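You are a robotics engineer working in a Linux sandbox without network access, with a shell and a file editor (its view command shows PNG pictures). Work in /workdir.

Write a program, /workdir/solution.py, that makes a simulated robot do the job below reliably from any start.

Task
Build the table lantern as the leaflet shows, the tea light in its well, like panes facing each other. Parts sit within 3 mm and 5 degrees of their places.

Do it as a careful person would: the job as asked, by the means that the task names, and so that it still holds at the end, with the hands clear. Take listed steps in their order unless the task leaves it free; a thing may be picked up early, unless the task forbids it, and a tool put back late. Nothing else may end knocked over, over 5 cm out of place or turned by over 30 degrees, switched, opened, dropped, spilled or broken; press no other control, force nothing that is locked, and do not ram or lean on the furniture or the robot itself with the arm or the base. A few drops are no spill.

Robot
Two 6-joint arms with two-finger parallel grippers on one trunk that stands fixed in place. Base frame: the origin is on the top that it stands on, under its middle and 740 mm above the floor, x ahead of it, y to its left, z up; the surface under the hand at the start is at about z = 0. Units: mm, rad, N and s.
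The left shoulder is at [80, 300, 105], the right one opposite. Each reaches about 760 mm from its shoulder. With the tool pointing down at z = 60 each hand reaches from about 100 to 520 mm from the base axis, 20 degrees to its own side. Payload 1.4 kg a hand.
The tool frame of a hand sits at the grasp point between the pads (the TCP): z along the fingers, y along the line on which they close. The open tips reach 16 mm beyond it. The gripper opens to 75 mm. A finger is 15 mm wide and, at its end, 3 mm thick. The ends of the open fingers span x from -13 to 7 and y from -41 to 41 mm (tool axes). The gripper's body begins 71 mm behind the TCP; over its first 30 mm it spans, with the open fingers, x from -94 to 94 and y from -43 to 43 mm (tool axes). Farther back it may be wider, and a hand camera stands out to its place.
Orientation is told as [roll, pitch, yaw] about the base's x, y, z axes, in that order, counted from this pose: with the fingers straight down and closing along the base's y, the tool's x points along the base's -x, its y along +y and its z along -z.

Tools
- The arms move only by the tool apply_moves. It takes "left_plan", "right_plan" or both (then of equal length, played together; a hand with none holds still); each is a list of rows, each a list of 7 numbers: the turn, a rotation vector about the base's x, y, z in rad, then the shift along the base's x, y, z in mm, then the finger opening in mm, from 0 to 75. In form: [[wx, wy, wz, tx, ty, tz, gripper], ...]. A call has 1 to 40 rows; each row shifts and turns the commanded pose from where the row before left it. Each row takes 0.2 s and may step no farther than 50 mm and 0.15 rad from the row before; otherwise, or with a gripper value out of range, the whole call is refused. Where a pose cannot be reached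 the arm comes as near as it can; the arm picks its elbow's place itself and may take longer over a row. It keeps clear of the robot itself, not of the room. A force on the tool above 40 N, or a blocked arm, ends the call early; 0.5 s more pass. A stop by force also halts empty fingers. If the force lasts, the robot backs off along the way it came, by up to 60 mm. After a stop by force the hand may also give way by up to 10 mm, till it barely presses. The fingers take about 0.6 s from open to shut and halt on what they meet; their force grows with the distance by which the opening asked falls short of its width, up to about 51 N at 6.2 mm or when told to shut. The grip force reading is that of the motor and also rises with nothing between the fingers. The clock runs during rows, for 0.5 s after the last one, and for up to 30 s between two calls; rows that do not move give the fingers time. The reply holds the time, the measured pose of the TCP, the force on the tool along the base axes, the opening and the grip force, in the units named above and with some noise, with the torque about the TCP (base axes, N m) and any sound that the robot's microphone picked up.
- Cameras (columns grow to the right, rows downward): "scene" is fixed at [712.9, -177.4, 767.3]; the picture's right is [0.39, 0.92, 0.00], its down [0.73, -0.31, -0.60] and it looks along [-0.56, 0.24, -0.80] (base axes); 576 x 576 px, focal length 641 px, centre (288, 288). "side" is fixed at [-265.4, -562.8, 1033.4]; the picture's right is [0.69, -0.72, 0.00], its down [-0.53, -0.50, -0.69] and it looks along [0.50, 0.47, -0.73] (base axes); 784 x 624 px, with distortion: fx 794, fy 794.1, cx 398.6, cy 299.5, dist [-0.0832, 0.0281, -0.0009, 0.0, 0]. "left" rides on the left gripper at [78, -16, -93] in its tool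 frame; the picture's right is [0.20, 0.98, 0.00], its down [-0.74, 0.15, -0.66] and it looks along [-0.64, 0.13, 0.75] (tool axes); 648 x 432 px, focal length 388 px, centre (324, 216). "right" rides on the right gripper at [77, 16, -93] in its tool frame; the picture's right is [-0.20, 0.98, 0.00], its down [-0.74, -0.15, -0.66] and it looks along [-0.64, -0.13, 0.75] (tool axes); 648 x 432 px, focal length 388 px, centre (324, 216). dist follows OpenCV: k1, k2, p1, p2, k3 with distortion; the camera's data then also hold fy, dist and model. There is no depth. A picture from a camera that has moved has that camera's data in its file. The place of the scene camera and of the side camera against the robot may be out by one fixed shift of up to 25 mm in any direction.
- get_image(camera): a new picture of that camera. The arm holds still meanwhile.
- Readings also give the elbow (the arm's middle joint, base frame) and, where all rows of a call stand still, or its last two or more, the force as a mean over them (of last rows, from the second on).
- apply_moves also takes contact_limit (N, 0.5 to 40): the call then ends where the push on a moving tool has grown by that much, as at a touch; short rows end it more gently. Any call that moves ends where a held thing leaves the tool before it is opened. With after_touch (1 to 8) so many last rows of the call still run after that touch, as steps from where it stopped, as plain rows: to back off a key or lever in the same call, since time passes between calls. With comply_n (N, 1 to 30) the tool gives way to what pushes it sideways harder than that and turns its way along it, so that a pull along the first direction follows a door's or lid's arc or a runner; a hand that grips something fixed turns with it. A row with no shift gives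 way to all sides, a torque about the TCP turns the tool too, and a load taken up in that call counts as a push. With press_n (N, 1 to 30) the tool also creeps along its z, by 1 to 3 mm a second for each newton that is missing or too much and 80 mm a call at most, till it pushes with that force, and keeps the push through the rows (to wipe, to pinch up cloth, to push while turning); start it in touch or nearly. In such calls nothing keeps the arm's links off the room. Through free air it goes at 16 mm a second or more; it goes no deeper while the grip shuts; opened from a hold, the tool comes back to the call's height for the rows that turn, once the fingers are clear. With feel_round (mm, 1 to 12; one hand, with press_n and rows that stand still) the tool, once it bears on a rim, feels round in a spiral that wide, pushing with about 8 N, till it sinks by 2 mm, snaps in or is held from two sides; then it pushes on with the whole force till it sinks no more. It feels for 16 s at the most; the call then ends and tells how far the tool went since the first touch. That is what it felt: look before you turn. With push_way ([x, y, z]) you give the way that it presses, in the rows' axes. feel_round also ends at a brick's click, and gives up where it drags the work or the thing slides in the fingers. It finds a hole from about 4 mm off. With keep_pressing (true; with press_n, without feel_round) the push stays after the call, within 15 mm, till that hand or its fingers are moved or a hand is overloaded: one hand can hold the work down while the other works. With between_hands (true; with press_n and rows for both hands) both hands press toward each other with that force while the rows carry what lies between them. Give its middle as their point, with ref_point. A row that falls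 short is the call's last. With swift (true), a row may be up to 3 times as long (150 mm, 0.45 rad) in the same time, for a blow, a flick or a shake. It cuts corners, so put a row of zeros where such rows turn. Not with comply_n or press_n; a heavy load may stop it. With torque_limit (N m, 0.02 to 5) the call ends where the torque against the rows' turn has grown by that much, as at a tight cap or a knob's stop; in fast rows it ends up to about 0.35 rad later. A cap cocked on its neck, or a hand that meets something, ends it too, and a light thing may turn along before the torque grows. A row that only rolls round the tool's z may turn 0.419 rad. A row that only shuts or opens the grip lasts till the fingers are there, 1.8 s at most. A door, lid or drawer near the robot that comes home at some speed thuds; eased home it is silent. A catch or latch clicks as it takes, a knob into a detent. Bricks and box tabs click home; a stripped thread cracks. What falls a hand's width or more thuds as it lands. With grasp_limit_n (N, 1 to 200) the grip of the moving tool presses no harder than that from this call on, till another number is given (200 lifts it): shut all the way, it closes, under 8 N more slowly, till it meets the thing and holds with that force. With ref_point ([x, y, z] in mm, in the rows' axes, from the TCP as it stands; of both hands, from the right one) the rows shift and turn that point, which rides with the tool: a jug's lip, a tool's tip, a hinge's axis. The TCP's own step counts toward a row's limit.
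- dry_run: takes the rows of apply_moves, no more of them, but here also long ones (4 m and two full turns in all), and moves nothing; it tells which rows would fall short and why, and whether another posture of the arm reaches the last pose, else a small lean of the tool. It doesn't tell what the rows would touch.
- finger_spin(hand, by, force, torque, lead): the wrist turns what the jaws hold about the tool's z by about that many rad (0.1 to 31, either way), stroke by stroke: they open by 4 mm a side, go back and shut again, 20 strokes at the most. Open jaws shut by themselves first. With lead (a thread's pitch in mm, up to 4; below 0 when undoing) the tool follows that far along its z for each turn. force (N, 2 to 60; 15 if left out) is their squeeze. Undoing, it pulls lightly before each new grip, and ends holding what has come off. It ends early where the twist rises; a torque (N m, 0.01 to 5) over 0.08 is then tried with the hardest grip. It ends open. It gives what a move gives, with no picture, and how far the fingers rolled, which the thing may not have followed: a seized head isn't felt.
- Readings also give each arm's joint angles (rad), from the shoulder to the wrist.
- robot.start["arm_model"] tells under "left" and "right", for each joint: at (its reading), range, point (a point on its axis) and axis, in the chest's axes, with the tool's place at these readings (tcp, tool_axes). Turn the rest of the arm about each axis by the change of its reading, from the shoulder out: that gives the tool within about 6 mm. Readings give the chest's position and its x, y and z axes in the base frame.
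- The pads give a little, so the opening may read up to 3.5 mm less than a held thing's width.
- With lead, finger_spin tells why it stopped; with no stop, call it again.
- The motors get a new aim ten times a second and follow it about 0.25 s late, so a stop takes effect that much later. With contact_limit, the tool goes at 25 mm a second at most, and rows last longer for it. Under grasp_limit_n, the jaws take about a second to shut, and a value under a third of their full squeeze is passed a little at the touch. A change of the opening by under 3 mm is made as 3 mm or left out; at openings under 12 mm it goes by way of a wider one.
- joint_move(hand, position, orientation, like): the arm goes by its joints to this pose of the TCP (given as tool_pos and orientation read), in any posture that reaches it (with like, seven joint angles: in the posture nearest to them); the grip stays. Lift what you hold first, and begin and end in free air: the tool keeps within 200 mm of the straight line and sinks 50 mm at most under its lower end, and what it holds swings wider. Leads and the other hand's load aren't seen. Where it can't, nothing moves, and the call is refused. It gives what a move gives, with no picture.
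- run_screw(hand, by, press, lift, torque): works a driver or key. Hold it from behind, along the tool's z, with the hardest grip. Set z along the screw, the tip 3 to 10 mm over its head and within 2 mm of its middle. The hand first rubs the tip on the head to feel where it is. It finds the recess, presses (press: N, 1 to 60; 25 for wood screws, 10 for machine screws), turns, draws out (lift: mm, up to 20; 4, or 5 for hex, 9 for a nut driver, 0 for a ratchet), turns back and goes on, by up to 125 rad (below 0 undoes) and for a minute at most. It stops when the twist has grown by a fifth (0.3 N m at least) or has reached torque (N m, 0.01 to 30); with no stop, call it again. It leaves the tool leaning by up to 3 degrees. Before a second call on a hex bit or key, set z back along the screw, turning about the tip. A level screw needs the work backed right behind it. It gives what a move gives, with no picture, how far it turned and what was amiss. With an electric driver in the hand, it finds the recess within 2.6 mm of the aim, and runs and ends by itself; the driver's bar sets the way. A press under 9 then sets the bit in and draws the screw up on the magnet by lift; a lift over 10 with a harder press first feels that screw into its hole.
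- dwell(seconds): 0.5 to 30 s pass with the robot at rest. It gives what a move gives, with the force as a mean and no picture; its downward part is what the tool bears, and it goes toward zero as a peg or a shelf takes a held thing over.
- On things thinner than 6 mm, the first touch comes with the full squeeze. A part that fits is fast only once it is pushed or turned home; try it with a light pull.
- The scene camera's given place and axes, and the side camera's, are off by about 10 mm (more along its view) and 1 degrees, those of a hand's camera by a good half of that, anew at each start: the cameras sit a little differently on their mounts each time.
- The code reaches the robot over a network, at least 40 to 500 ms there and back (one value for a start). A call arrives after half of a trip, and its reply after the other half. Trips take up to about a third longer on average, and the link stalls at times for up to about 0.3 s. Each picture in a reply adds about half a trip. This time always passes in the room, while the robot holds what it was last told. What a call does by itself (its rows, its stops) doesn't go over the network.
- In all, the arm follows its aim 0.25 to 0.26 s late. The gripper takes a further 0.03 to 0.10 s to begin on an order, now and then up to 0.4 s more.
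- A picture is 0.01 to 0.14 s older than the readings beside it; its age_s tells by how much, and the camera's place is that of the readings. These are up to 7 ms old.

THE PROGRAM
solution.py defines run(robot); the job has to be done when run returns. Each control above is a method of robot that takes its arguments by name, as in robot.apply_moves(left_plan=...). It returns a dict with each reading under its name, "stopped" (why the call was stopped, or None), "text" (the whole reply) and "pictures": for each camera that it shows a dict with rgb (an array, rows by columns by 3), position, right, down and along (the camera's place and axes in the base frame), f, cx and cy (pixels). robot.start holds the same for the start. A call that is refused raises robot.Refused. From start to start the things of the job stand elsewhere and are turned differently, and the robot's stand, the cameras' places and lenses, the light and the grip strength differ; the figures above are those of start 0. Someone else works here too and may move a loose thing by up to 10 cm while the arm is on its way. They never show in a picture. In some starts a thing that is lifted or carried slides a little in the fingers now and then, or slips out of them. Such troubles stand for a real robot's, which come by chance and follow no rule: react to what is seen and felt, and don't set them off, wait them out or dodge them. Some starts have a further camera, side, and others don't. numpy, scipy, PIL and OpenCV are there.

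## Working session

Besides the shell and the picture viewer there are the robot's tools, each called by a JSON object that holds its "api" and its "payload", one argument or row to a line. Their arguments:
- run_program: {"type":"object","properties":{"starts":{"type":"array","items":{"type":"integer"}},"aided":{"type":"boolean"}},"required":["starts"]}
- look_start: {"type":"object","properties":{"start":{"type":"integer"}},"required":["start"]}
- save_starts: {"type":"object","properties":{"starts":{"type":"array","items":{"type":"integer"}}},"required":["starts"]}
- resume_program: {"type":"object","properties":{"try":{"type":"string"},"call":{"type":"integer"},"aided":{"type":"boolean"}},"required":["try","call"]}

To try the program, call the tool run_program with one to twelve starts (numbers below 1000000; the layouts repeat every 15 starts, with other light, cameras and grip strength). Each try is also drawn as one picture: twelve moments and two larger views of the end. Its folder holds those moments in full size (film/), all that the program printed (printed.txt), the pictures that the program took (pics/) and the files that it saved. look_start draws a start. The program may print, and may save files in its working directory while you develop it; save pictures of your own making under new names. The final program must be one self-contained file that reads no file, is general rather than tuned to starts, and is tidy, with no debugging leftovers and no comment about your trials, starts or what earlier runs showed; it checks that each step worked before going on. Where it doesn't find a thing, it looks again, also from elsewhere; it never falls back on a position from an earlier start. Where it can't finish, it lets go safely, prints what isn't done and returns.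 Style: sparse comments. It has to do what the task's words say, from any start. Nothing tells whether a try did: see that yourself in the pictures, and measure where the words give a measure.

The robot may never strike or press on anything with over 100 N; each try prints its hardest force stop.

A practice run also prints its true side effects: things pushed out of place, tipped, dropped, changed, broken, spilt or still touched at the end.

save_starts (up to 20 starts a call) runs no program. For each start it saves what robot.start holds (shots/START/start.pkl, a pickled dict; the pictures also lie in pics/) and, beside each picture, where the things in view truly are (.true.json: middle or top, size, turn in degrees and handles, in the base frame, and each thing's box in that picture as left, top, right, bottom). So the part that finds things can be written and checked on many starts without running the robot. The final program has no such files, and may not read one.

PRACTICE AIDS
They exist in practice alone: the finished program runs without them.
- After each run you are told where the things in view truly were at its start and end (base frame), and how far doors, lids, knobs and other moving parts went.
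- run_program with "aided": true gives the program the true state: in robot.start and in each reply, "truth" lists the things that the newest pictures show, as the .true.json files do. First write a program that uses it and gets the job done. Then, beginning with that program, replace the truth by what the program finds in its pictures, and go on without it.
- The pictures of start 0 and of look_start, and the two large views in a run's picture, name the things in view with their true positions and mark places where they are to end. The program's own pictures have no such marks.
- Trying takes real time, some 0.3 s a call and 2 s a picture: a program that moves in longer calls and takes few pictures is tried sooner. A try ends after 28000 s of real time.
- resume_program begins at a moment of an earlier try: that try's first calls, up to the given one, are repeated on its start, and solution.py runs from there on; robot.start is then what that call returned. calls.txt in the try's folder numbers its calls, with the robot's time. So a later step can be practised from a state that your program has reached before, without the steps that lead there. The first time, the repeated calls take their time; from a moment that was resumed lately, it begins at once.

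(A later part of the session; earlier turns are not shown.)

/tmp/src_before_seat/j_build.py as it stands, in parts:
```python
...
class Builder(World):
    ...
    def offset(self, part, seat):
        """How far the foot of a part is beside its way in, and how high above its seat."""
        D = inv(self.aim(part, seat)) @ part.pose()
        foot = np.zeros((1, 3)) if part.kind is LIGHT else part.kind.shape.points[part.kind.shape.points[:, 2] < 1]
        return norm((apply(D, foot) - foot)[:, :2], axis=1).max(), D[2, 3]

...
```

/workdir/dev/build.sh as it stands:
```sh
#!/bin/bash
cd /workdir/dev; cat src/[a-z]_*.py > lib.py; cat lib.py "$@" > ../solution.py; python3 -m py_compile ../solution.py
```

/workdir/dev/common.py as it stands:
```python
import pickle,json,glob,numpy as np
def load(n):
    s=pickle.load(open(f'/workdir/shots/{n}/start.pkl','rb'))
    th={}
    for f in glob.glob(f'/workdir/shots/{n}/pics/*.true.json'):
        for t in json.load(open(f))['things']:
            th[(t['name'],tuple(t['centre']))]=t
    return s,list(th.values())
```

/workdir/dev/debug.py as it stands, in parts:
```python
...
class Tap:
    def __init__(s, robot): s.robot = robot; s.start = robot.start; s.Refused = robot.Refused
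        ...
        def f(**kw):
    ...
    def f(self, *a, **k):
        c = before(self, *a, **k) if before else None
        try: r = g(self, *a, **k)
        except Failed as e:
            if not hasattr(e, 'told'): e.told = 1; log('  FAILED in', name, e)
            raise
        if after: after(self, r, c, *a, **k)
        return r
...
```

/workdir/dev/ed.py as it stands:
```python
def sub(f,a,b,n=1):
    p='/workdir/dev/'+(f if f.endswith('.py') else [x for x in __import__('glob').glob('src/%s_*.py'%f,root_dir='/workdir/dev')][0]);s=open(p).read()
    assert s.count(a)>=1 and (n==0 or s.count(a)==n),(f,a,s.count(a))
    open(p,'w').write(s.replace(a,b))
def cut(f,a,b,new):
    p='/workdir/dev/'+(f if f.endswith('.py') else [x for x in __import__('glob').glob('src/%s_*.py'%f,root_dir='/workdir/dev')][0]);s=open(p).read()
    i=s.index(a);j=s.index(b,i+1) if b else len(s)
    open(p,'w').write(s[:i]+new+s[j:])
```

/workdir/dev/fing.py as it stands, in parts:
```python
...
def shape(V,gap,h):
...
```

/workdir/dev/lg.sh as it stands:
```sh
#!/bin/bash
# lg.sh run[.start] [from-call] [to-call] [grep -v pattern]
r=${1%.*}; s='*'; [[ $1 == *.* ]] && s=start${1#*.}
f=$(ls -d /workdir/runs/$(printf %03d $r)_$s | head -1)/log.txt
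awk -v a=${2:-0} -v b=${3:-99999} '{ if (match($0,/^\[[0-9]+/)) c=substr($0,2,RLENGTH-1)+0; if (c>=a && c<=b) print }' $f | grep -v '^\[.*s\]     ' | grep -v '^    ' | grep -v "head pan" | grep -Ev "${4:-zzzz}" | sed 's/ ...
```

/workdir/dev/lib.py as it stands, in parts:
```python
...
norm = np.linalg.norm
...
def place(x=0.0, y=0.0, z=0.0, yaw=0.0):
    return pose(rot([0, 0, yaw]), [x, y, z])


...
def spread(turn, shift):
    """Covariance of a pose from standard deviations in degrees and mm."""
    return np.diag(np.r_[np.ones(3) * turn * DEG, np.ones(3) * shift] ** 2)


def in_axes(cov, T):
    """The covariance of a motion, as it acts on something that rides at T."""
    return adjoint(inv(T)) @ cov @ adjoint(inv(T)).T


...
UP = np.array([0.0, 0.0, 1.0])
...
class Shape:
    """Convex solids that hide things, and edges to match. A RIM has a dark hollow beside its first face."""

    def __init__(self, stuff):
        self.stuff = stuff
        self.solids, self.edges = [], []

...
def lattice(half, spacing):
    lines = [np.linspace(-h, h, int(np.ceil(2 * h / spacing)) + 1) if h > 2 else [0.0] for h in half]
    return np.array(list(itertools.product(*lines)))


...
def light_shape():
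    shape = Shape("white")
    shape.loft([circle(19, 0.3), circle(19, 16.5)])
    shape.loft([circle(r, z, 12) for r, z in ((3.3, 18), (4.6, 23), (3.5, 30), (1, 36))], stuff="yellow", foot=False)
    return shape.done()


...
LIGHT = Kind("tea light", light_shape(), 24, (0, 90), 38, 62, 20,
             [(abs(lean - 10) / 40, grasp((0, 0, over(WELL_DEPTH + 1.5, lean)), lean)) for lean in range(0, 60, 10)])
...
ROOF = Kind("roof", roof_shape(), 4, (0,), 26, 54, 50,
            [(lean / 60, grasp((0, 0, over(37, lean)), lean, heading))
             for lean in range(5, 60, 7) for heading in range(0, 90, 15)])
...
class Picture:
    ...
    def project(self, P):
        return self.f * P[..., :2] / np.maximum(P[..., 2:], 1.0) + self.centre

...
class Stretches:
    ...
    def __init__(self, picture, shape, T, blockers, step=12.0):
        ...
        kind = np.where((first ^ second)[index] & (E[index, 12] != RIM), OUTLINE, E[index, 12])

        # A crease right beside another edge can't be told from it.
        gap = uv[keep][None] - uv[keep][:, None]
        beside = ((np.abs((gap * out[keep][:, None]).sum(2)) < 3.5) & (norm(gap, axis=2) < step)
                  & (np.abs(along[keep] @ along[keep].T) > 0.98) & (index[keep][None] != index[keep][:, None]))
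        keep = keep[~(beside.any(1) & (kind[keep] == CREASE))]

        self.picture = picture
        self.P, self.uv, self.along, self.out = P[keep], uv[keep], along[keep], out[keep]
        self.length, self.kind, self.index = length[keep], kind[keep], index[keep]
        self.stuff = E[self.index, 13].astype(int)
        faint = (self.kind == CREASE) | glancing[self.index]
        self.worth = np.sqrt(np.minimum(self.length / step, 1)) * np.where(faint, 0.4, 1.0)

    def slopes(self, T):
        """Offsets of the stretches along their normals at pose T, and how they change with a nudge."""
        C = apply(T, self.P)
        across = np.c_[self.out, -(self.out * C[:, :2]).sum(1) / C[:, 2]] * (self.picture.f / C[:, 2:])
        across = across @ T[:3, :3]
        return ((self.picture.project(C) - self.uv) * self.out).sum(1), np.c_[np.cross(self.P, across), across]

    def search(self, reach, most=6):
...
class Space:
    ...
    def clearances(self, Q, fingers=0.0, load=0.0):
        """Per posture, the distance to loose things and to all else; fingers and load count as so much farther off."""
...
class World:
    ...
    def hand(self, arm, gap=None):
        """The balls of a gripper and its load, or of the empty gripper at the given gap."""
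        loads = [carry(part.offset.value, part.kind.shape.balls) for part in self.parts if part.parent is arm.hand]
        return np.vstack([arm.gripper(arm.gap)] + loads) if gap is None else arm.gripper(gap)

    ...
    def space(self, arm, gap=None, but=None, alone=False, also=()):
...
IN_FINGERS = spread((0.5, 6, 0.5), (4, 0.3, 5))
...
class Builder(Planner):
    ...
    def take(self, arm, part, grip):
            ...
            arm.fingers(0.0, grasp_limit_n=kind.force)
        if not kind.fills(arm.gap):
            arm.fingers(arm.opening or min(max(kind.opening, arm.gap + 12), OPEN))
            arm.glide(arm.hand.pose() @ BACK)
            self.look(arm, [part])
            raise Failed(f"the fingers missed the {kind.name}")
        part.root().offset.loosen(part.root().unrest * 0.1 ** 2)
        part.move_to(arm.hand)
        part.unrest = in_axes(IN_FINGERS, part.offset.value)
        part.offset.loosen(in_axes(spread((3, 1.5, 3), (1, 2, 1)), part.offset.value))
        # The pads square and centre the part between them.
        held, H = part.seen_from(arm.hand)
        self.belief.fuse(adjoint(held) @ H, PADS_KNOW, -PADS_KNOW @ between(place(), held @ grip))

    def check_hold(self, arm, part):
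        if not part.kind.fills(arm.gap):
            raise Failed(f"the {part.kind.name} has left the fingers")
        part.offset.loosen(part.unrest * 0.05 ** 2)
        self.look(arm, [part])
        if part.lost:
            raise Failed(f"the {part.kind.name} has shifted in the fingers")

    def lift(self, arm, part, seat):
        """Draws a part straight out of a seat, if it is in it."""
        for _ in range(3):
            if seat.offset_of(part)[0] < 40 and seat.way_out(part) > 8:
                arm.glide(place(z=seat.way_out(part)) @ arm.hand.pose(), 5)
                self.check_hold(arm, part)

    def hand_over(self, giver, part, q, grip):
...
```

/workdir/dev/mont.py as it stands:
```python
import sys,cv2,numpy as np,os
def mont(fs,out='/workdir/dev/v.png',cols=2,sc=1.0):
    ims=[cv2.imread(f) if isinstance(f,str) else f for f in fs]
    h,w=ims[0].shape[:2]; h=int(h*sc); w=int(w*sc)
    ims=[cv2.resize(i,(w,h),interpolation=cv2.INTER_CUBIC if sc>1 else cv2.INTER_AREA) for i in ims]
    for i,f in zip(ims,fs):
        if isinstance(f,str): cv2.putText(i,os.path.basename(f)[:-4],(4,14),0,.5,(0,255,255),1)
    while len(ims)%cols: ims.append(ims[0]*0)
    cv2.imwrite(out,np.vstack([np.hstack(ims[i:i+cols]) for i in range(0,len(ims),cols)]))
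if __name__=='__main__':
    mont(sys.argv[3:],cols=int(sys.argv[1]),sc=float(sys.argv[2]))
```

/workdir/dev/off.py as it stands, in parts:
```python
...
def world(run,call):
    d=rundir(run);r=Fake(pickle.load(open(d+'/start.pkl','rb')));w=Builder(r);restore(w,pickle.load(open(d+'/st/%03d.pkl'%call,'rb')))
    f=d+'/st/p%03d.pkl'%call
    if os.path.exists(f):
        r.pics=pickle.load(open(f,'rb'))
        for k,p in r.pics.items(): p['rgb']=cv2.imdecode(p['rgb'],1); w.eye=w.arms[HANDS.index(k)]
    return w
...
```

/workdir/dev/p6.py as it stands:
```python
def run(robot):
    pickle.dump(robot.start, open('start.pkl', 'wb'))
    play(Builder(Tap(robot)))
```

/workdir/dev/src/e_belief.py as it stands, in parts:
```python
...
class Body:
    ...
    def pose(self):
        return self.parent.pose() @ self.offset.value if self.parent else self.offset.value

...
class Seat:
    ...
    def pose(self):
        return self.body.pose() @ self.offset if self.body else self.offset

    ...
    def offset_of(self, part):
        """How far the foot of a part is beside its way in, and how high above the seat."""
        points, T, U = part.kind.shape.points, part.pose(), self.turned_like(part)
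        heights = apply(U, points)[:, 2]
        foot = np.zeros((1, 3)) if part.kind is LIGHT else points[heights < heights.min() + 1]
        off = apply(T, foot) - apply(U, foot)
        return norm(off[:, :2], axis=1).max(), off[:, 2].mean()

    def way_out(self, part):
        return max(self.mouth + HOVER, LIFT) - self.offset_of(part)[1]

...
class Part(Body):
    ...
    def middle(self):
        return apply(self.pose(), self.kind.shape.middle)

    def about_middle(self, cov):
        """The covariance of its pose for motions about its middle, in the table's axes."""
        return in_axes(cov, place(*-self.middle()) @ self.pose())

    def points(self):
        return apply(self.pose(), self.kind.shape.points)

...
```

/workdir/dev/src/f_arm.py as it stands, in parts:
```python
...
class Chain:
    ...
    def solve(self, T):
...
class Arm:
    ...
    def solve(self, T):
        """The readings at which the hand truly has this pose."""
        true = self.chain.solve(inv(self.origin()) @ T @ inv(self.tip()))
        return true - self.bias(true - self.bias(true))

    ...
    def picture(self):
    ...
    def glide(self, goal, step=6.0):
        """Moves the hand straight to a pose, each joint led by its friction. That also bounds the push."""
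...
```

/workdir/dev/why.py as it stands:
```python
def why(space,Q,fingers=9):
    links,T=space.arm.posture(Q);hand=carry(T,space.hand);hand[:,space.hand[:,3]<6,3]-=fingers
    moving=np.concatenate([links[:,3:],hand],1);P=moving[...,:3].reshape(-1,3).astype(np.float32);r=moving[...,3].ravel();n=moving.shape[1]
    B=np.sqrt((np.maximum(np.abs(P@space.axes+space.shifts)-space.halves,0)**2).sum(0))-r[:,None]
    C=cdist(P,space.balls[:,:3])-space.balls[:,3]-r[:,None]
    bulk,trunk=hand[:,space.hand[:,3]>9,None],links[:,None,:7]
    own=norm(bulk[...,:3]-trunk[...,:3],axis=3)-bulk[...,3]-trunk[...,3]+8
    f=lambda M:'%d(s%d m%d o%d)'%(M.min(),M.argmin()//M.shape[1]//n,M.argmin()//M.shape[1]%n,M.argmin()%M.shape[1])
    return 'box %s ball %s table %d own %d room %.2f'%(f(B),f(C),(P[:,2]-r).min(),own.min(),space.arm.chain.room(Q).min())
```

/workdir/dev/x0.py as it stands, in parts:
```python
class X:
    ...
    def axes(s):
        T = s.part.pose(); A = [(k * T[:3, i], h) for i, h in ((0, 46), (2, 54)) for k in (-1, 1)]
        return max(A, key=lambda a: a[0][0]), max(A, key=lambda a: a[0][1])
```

```bash
cd /workdir/dev && N=70 W=170 ./lg.sh 34.50 530 580 'look'; echo; grep -n "CHOOSE roof" /workdir/runs/033_start35/log.txt
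```

```text
[530 739s] DELIVERED roof [0.2 0 0 0.2 -1.1 -0.9] BACK
[530 739s] RECOVER roof []
[530 739s] CHOOSE roof right pad [0 0 46] lean 26 seat [0 0 138] rt 0.1
[531 743s] travel right [139 -163 119] q [0.85 -0.61 2.1 1.37 -0.42 -1.04] lead [2 -2 5 -1 -3 -3] rt 3.2 dt 4.4
[533 746s] travel right [146 -164 98] q [0.85 -0.61 2.1 1.37 -0.43 -1.05] lead [0 -4 6 -3 -4 -3] rt 1.6 dt 2.5
[535 748s] glide right z 67.3 err [0.2 0.4 -0 ] [0.2 0.3 -0.2] lead [4 1 6 -1 9 4] F [3.7, -0.8, 3.6] gap 54.5
[537 750s] glide right z 53.4 err [0.4 0.1 0.4] [0.1 0 -0.1] lead [6 6 4 -3 9 4] F [1.4, -1.5, 2.1] gap 54.5
[539 752s] fingers right 0.0 -> 24.5 53.5 moved [0 0 0.4]
[540 754s] glide right z 77.5 err [-0.1 -4.5 -9.4] [-1.3 0.5 0.3] lead [10 -7 -31 12 1 17] F [-3.0, -0.9, -9.3] gap 24.5
[541 754s] hold: pad [0.5 0.3 46.9] up in tool [-22 1.1]
[542 756s] glide right z 79.9 err [-0.2 -2 -7 ] [-0.5 -0.1 0.9] lead [6 -6 -35 25 -2 22] F [-2.1, -2.5, -11.9] gap 24.5
[543 756s] hold: pad [1 0.4 47 ] up in tool [-17.5 2.1]
[544 758s] travel left [100 25 136] q [-0.81 -0.42 2.31 0.46 0.93 -0.68] lead [-3 -2 -9 13 -2 11] rt 3.0 dt 2.4
[546 765s] travel left [351 418 240] q [0.37 0.11 1 1.68 -0.02 -0.06] lead [7 7 -4 2 -4 9] rt 8.1 dt 6.7
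[547 772s] travel right [251 -50 236] q [0.89 0.35 0.74 1.66 -0.03 0.11] lead [-3 9 -17 4 8 6] rt 9.9 dt 6.6
[549 775s] travel right [299 -6 218] q [0.89 0.41 0.65 1.73 -0.04 0.1 ] lead [-3 14 -22 19 7 3] rt 4.2 dt 3.2
[551 780s] travel left [203 98 233] q [-0.34 -0.58 1.95 1.03 0.79 -0.7 ] lead [-3 -4 14 -14 9 -4] rt 7.9 dt 5.7
[554 783s] glide right z 201.5 err [0.1 -0.6 -2.7] [-0.5 0.4 -0.1] lead [2 -14 5 -7 4 2] F [1.0, 1.9, 0.4] gap 24.5
[556 783s] hold: pad [1 0.5 47.1] up in tool [-15 2.1]
[557 785s] glide right z 202.0 err [0.4 0.7 -2.2] [-0 -0.1 0.2] lead [1 -3 -15 3 -3 1] F [0.8, 1.3, -0.8] gap 24.5
[558 786s] glide right z 203.5 err [-0.3 -0.6 -0.7] [-0.1 0.1 0.1] lead [-2 7 -15 4 -2 5] F [-2.9, -3.7, -4.9] gap 24.5
[560 786s] hold: pad [1.1 0.5 47.2] up in tool [-14.9 2.1]
[561 787s] glide right z 197.6 err [-0 -0.2 -1.1] [-0.4 0.4 -0.1] lead [-2 -15 12 -12 -4 2] F [3.9, 3.8, 2.2] gap 24.5
[562 788s] glide right z 193.5 err [-0.4 -1.1 0.9] [0.3 -0.3 -0.1] lead [-0 -3 -4 -1 -4 -4] F [5.5, 6.6, 4.8] gap 24.5
[563 789s] glide right z 192.0 err [-0.5 -1.3 1.2] [0.2 -0.3 -0.1] lead [0 16 -13 4 -6 -2] F [0.7, -0.8, 0.7] gap 24.5
[565 789s] hold: pad [1.1 0.5 47.1] up in tool [-15 2]
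[565 789s] INSERTED [1 -0.4] low 0
[567 792s] fingers right 54 -> 53.6 0.1 moved [0.1 -0 -0.2]
[567 792s] FAILED in glide the right arm can't reach that far
[567 792s] RECOVER roof []
[568 798s] travel left [350 420 240] q [0.37 0.11 1 1.68 -0.02 -0.05] lead [2 5 -1 2 -5 4] rt 3.8 dt 5.1
[569 803s] travel right [352 -420 242] q [-0.41 0.03 1.07 1.56 -0.01 0.03] lead [-6 -12 12 -3 1 -1] rt 4.3 dt 5.9
[569 803s] travel left [350 420 240] q [0.37 0.11 1 1.68 -0.02 -0.05] lead [2 5 -1 2 -5 4] rt 0.0 dt 0.0
[569 803s] travel right [352 -420 242] q [-0.41 0.03 1.07 1.56 -0.01 0.03] lead [-6 -12 12 -3 1 -1] rt 0.0 dt 0.0

528:[476 652s] CHOOSE roof right pad [ 0.  0. 46.] lean 26 seat [  0.   0. 138.] rt 0.1
```

```bash
cd /workdir/dev && cat > /tmp/a.py <<'E'
exec(open('/workdir/dev/off.py').read())
import glob
seen=set()
for d in sorted(glob.glob('/workdir/runs/03[34]_start*')):
    s=int(d.split('start')[1]); r=int(d.split('/')[-1][:3])
    if s%15 in seen or s in(42,49) and r==33 or s==49: continue
    seen.add(s%15)
    fs=sorted(f for f in os.listdir(d+'/st') if f[0]!='p')
    c=[int(f[:3]) for f in fs if int(f[:3])>60][0]
    w=world('%d.%d'%(r,s),c)
    out=[]
    for p in (w.frame,w.roof,w.light):
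        for a in w.arms:
            P=p.points()[:,:2]-a.chain.foot[:2]; k=norm(P,axis=1).argmin()
            if norm(P[k])<150: out.append('%s %s near %s d%.0f mid %s'%(p.kind.name[-5:],a.side[0],p.points()[k,:2].round(),norm(P[k]),p.middle()[:2].round()))
    print(s%15,out)
print(w.arms[0].chain.foot)
E
python3 /tmp/a.py
```

```text
1 ['frame l near [ 44. 187.] d114 mid [100. 116.]', 'roof r near [  71. -193.] d108 mid [ 123. -126.]']
2 ['frame l near [ 57. 197.] d103 mid [112. 125.]', 'roof r near [ 172. -258.] d120 mid [ 194. -176.]']
3 ['frame l near [ 97. 217.] d90 mid [149. 143.]', 'roof r near [  27. -167.] d137 mid [  95. -115.]']
4 ['frame l near [187. 264.] d132 mid [250. 198.]', 'roof r near [ 134. -227.] d104 mid [ 120. -143.]']
5 ['frame l near [136. 236.] d100 mid [201. 171.]', 'roof r near [  76. -193.] d108 mid [ 142. -140.]']
6 ['roof r near [ 163. -282.] d105 mid [ 199. -205.]']
7 ['frame l near [174. 301.] d114 mid [225. 226.]', 'roof r near [ 171. -244.] d124 mid [ 239. -296.]']
8 ['frame l near [111. 220.] d95 mid [146. 135.]', 'roof r near [  99. -202.] d106 mid [ 162. -144.]']
9 ['roof r near [ 181. -213.] d149 mid [ 164. -130.]']
10 ['frame l near [ 54. 169.] d131 mid [135. 130.]', 'roof r near [ 132. -238.] d95 mid [ 217. -227.]']
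11 ['frame l near [101. 216.] d93 mid [175. 162.]', 'roof r near [ 104. -168.] d139 mid [ 163. -107.]']
12 ['frame l near [137. 289.] d78 mid [192. 216.]', 'roof r near [ 121. -199.] d118 mid [ 196. -159.]']
13 ['frame l near [167. 270.] d111 mid [228. 203.]', 'roof r near [  88. -178.] d125 mid [ 168. -151.]']
14 ['roof r near [ 152. -359.] d109 mid [ 229. -323.]']
0 ['frame l near [188. 277.] d130 mid [237. 200.]', 'roof r near [ 147. -293.] d87 mid [ 206. -232.]']
[ 60.1 299.9   0. ]
```

```bash
cd /workdir/dev && N=12 W=170 ./lg.sh 34.46 594 600 'look'; N=12 W=170 ./lg.sh 34.46 620 626 'look'; echo; N=40 W=170 ./lg.sh 34.46 531 562 'look'; for s in 33.31 33.35 33.32 34.47; do echo == $s; grep -A22 -E "CHOOSE (roof|top)" /workdir/runs/0${s%.*}_start${s#*.}/log.txt | grep -E -A4 "CHOOSE|fingers .* 0.0" | grep -E "CHOOSE|hold|glide" | sed 's/  */ /g' | cut -c1-150 | head -14; done
```

```text
[595 844s] fingers left 0.0 -> 24.6 45.6 moved [0.1 0.1 -0 ]
[596 846s] glide left z 76.3 err [-0.5 5.1 -9.5] [1.3 0.2 0.1] lead [2 -12 -26 8 -1 3] F [-0.7, -0.5, -3.2] gap 24.6
[597 846s] hold: pad [0.3 0.5 45.2] up in tool [-26 0]
[598 847s] glide left z 82.0 err [-0.5 3.6 -3.4] [0.7 0.2 -0.1] lead [0 -14 -21 3 -2 -1] F [-0.8, 0.9, -4.5] gap 24.6
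[599 847s] hold: pad [0.3 0.5 45.2] up in tool [-26 0]
[600 850s] REPLY {'stopped': 'stopped in row 8 (left hand): the held thing left the tool; the commanded pose is now the measured one'}
[600 850s] FAILED in travel the left arm stopped: stopped in row 8 (left hand): the held thing left the tool; the commanded pose is now the measured one
[621 893s] fingers right 0.0 -> 24.6 45.2 moved [0.2 -0.1 -0.8]
[622 895s] glide right z 81.6 err [-2.1 -1.8 -3.2] [-0.6 0.5 0.6] lead [-0 -22 -9 -3 2 8] F [-0.5, -0.7, -4.3] gap 23.8
[623 895s] hold: pad [0.6 -2.2 57.4] up in tool [-33.6 0.2]
[624 897s] glide right z 97.0 err [0.6 -0.3 0.4] [0.1 -0.3 0.3] lead [-1 -18 -10 1 0 5] F [-1.5, 0.5, -3.0] gap 23.8
[625 897s] hold: pad [0.6 -2.3 57.3] up in tool [-33.6 0.2]
[626 904s] travel left [113 -11 156] q [-0.89 -0.28 2.1 0.6 0.88 -0.83] lead [-4 -2 -7 3 7 8] rt 7.3 dt 6.9

[531 748s] DELIVERED top frame [-0.2 -0.1 -0 -0.3 -0.4 -0.7] BACK
[531 748s] RECOVER top frame []
[531 748s] CHOOSE top frame right pad [0 53 11] lean 26 seat [0 0 130] rt 0.1
[532 755s] travel left [349 420 239] q [0.4 0.07 1.04 1.63 -0.02 0.08] lead [4 2 -4 -0 -1 -7] rt 5.4 dt 6.6
[533 756s] fingers right 50 -> 51.5 0.1 moved [-0.2 0.3 0.2]
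[534 762s] travel right [172 49 142] q [1.29 0.28 1.52 0.92 -0.1 -0.18] lead [-2 6 -4 -5 -3 6] rt 3.9 dt 5.2
[536 764s] travel right [149 82 61] q [1.29 0.28 1.52 0.92 -0.1 -0.17] lead [-5 10 -4 -6 -6 7] rt 2.2 dt 2.6
[537 764s] FAILED in fill something isn't where it was
[537 764s] RECOVER top frame []
[537 764s] CHOOSE top frame left pad [-53 0 10] lean 19 seat [0 0 130] rt 0.1
[538 771s] travel right [350 -420 241] q [-0.35 0.09 1.03 1.66 0.01 0.02] lead [-5 -5 -0 1 -0 2] rt 4.8 dt 6.8
[539 776s] travel left [188 139 102] q [-1.19 -0.44 2.14 1.28 -0.29 -1 ] lead [-3 0 5 -3 -4 -2] rt 4.5 dt 5.3
[541 779s] travel left [133 135 67] q [-1.19 -0.44 2.14 1.28 -0.29 -1 ] lead [3 -3 10 -8 -5 0] rt 1.8 dt 2.6
[543 781s] glide left z 31.4 err [-1.7 1.7 -2.7] [0.6 0.2 -0.1] lead [8 0 2 -8 5 8] F [-0.6, -4.0, 0.6] gap 50.6
[545 783s] glide left z 18.8 err [0.4 -0.5 -0.1] [-0.2 -0.1 0.1] lead [11 8 1 -5 6 12] F [-2.1, -2.1, 0.9] gap 50.6
[547 786s] fingers left 0.0 -> 25.4 45.0 moved [-0 0.1 -0 ]
[548 788s] glide left z 48.1 err [-2.3 4.2 -2.8] [1.1 0.6 -0.2] lead [4 -10 -10 -7 1 3] F [1.8, 0.1, -3.7] gap 25.4
[549 788s] hold: pad [-53 -0.2 10.6] up in tool [-19.1 -0.2]
[550 793s] travel left [266 48 189] q [-0.72 0.27 1.04 1.5 -0.05 -0.1 ] lead [8 3 -12 -1 8 3] rt 8.0 dt 5.4
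[552 796s] travel left [337 52 176] q [-0.71 0.27 1.04 1.49 -0.06 -0.1 ] lead [7 7 -10 2 8 4] rt 3.4 dt 2.6
[554 797s] fingers right 75.0 -> 74.6 0.0 moved [-0.1 -0.4 0 ]
[555 802s] travel right [253 -77 214] q [0.41 -0.34 1.85 0.95 -0.7 0.81] lead [3 -4 6 -7 -7 6] rt 5.7 dt 4.9
[558 805s] glide left z 161.9 err [-0.8 1 -0.3] [0.3 0.5 0.1] lead [6 -11 10 -15 6 3] F [2.9, -3.2, 1.2] gap 25.4
[560 805s] hold: pad [-53 -0.2 10.6] up in tool [-19.1 -0.2]
[561 806s] glide left z 161.9 err [-0.7 1.9 -0.3] [0.2 -0.2 0.1] lead [1 -6 -1 -7 3 1] F [4.7, -3.3, 1.5] gap 25.4
[562 807s] glide left z 161.5 err [-1.5 2.4 -0.6] [0.4 0.1 0 ] lead [0 11 -11 -1 7 -1] F [-3.9, 5.1, -5.4] gap 25.4
== 33.31
[463 601s] CHOOSE top frame left pad [ -0. -53. 10.] lean 19 seat [ 0. 0. 130.] rt 0.1
[475 624s] glide left z 42.0 err [-0.3 2.9 -8.3] [0.8 0. 0. ] lead [ 1. -16. -28. 26. 7. 2.] F [0.4, -0.2, -7.7] gap 25.5
[476 624s] hold: pad [ 0.7 -52.9 10.1] up in tool [-15.6 -1.3]
[477 626s] glide left z 46.7 err [ 0.6 0.7 -5. ] [-0.1 -0.3 -0. ] lead [ 0. -13. -31. 35. 6. 1.] F [-3.7, 1.2, -10.3] gap 25.5
[508 671s] CHOOSE top frame right pad [ 0. -53. 11.] lean 26 seat [ 0. 0. 130.] rt 0.1
[520 693s] glide right z 40.0 err [-1.2 -4.3 -9.8] [-1.7 0.2 0. ] lead [ -1. -23. -13. -1. -6. -2.] F [-0.1, -0.1, -3.4] gap 25.5
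[521 693s] hold: pad [ 0.4 -53. 10.2] up in tool [-26. 0.1]
[522 695s] glide right z 50.3 err [0.4 0.1 0.1] [-0.2 -0. 0.1] lead [ 0. -25. -3. -2. -4. 1.] F [0.7, 2.2, -2.3] gap 25.5
[551 726s] CHOOSE roof left pad [-0. 0. 46.] lean 26 seat [ 0. 0. 138.] rt 0.1
[565 749s] glide left z 75.4 err [-0.3 5.5 -9.8] [ 1.6 0.3 -0.1] lead [ -1. -15. -21. 1. -3. -0.] F [-0.2, 0.8, -5.2] gap 24.7
[566 749s] hold: pad [-0.1 0.1 45. ] up in tool [-26. 0.1]
[567 750s] glide left z 81.6 err [-0.6 3.2 -3.6] [ 0.8 0.1 -0. ] lead [ -0. -14. -20. 0. -0. -0.] F [-0.3, 0.3, -4.2] gap 24.7
== 33.35
[429 595s] CHOOSE top frame left pad [53. -0. 11.] lean 26 seat [ 0. 0. 130.] rt 0.1
[443 616s] glide left z 45.5 err [-0.8 1.7 -4.7] [0.3 0.2 0.1] lead [ 1. -9. -19. 16. -1. 4.] F [-0.3, -0.1, -2.2] gap 25.5
[444 616s] hold: pad [53.1 0.2 10.2] up in tool [-25.8 -0.1]
[476 652s] CHOOSE roof right pad [ 0. 0. 46.] lean 26 seat [ 0. 0. 138.] rt 0.1
[488 674s] glide right z 80.7 err [-0.9 -2.3 -4.7] [-1. 0.3 -0. ] lead [ -4. -10. -15. 3. 3. -7.] F [2.1, -2.0, -4.6] gap 24.8
[489 674s] hold: pad [ 0.1 0. 45.5] up in tool [-19.8 -0.5]
[498 692s] glide right z 199.9 err [ 0.9 0.2 -2.7] [-0.6 0.4 0.1] lead [ -6. -19. 12. -11. -12. -6.] F [2.0, 3.0, 2.4] gap 24.8
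== 33.32
[515 732s] CHOOSE top frame right pad [53. -0. 10.] lean 19 seat [ 0. 0. 130.] rt 0.1
[528 757s] glide right z 42.4 err [-0.9 -3.1 -8.9] [-1.3 0.3 0. ] lead [ -1. -21. -14. 5. -2. -0.] F [0.7, 0.1, -3.6] gap 25.5
[529 757s] hold: pad [53.1 -1. 9.9] up in tool [-18.6 -0.3]
[530 758s] glide right z 51.3 err [-0.2 0.1 0.9] [ 0.4 -0.1 0.1] lead [ 2. -13. -20. 13. -1. 3.] F [1.6, 4.5, -2.5] gap 25.5
[558 791s] CHOOSE roof left pad [ 0. 0. 46.] lean 33 seat [ 0. 0. 138.] rt 0.1
[574 818s] glide left z 73.1 err [ -1.3 3.6 -12.1] [ 1.7 0.4 -0.1] lead [ -2. -23. -15. 1. -2. -1.] F [-0.4, 1.4, -3.4] gap 24.9
[575 818s] hold: pad [-0. -0.3 45.6] up in tool [-33.1 0.2]
[576 820s] glide left z 87.1 err [-0.7 0.5 2. ] [ 0.2 0.1 -0.1] lead [ -2. -21. -1. -8. -3. -2.] F [-0.2, 1.3, -2.9] gap 24.9
== 34.47
[472 660s] CHOOSE top frame right pad [53. -0. 10.] lean 19 seat [ 0. 0. 130.] rt 0.2
[488 688s] glide right z 41.5 err [-0.4 -3.3 -7.9] [-1.5 0.3 -0. ] lead [ 2. -24. -6. -3. -1. 2.] F [-0.8, 0.6, -3.0] gap 25.4
[489 688s] hold: pad [53. -2.4 9.4] up in tool [-18.6 0.1]
[490 690s] glide right z 48.8 err [-0.3 -1. -1.1] [-0. 0. -0.] lead [ 1. -19. -16. 7. -0. 0.] F [-0.3, -1.4, -4.5] gap 25.4
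[519 722s] CHOOSE roof left pad [ 0. 0. 46.] lean 33 seat [ 0. 0. 138.] rt 0.1
[532 744s] glide left z 72.9 err [ -1.5 4.8 -13.2] [ 2. 0.5 -0. ] lead [ -3. -23. -18. -1. -1. -1.] F [0.3, 0.2, -4.0] gap 24.8
[533 744s] hold: pad [-0. 0.2 46.6] up in tool [-32.7 0.1]
[534 746s] glide left z 84.4 err [-0.4 2.5 -1.8] [0.6 0.1 0.1] lead [ 0. -23. -13. -6. 0. 0.] F [0.1, -0.2, -2.9] gap 24.8
```

```bash
cd /workdir/dev && cp -r src src_034b && cat > /tmp/e.py <<'E'
from ed import *
sub('k','''        """Draws a part straight out of a seat, if it is in it."""
        for _ in range(3):
            if seat.offset_of(part)[0] < 40 and seat.way_out(part) > 8:
                arm.glide(place(z=seat.way_out(part)) @ arm.hand.pose(), 5)
                self.check_hold(arm, part)
''','''        """Draws a part straight out of a seat, if it is in it. Off the table, it veers away from what is near."""
        veers = lattice((0, 0) if seat.body else (9, 9), 9)
        for _ in range(3):
            if seat.offset_of(part)[0] < 40 and seat.way_out(part) > 8:
                goals = [place(*veer, seat.way_out(part)) for veer in veers] @ arm.hand.pose()
                clear = np.minimum(self.space(arm).clearances(arm.solve(goals)), 12) @ [3, 1]
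                arm.glide(goals[np.argmax(clear - 0.1 * norm(veers, axis=1))], 5)
                self.check_hold(arm, part)
''')
sub('b','''    def __init__(self, stuff):
        self.stuff = stuff
''','''    def __init__(self, stuff, is_round=False):
        self.stuff, self.is_round = stuff, is_round
''')
sub('c','Shape("white")','Shape("white", is_round=True)')
sub('d','''        self.picture = picture
        self.P, self.uv''','''        self.picture, self.turning = picture, np.array([1, 1, not shape.is_round])
        self.P, self.uv''')
sub('d','''        return ((self.picture.project(C) - self.uv) * self.out).sum(1), np.c_[np.cross(self.P, across), across]
''','''        offsets = ((self.picture.project(C) - self.uv) * self.out).sum(1)
        return offsets, np.c_[np.cross(self.P, across) * self.turning, across]
''')
sub('k','''        part.unrest = in_axes(IN_FINGERS, part.offset.value)
''','''        part.unrest = in_axes(IN_FINGERS, part.offset.value) + (kind is ROOF) * spread(3 * UP, 0)
''')
E
PYTHONPATH=. python3 /tmp/e.py && ./build.sh debug.py p6.py && cat replay.py && python3 replay.py 34.53 2>&1 | tail -20
```

```text
# replay.py run.start... : replays the survey looks with the present code
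exec(open('/workdir/dev/off.py').read())
lines=[]
def log(*a): lines.append(' '.join(map(str,a)))
import re
for run in sys.argv[1:]:
    d=rundir(run);fs=sorted(int(os.path.basename(f)[:-4]) for f in glob.glob(d+'/st/[0-9]*.pkl'))
    w=world(run,fs[0]);lines.clear()
    for a in w.arms: a.stand.offset.reset(Arm(a.robot,Belief(),a.side).stand.offset.value,a.stand.offset.prior)
    for c in fs[:11]:
        s=pickle.load(open(d+'/st/%03d.pkl'%c,'rb'))
        pics=pickle.load(open(d+'/st/p%03d.pkl'%c,'rb'));w.arms[0].robot.pics=pics
        for k,p in pics.items(): p['rgb']=cv2.imdecode(p['rgb'],1); eye=w.arms[HANDS.index(k)]
        for a,v in zip(w.arms,s['arms']):
            a.unsettle(np.exp(-stride(a.q-v['q'])/120));vars(a).update(v)
        if c==fs[4]:
            u=eye.camera.offset;i=w.belief.unknowns.index(u);u.value=s['values'][i];w.belief.cov[u.span,u.span]=s['cov'][u.span,u.span]
        DBG.calls=c;w.look(eye)
    print(run,*[(between(place(*a.chain.foot), a.stand.pose()) / U6).round(1) for a in w.arms],'chi',re.findall(r'chi(\d+)',' '.join(lines)),'lost',''.join(str(len(re.findall(r'frame|roof|base|holder|light|t pane|r pane|post$|post post',l.split('LOST:')[1]))) if 'LOST' in l else '.' for l in lines))
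34.53 [-0.1 -0.5 -0.3 -5.1 -1.9 -0.2] [-0.3 -0.4  0.1  9.   2.3 -1.5] chi ['33', '26', '20'] lost 33.........
```

```bash
cd /workdir/dev && cp src_034b/{b_shape,c_parts,d_match}.py src/ && cat > /tmp/e.py <<'E'
from ed import *
sub('e','''        return in_axes(cov, place(*-self.middle()) @ self.pose())
''','''        free = np.array([1, 1, self.kind is not LIGHT, 1, 1, 1])
        return in_axes(cov, place(*-self.middle()) @ self.pose()) * np.outer(free, free)
''')
sub('e','''for motions about its middle, in the table's axes."""''','''for motions about its middle in the table's axes. The light has no yaw."""''')
E
PYTHONPATH=. python3 /tmp/e.py && ./build.sh debug.py p6.py && python3 replay.py 34.53 34.49 2>&1 | tail; awk 'length>120{print FILENAME": "FNR": "length}' src/*.py
```

```text
34.53 [-0.1 -0.5 -0.4 -3.8 -1.9 -0.2] [-0.3 -0.4 -0.1  7.7  2.3 -1.5] chi ['33', '24'] lost 33.........
34.49 [ 0.5 -1.1  0.2 13.6  1.4 -1.6] [ -0.2  -0.7   0.4 -12.5  -1.2   0.2] chi ['33', '38'] lost 221........
src/i_world.py: 51: 122
src/i_world.py: 147: 121
```

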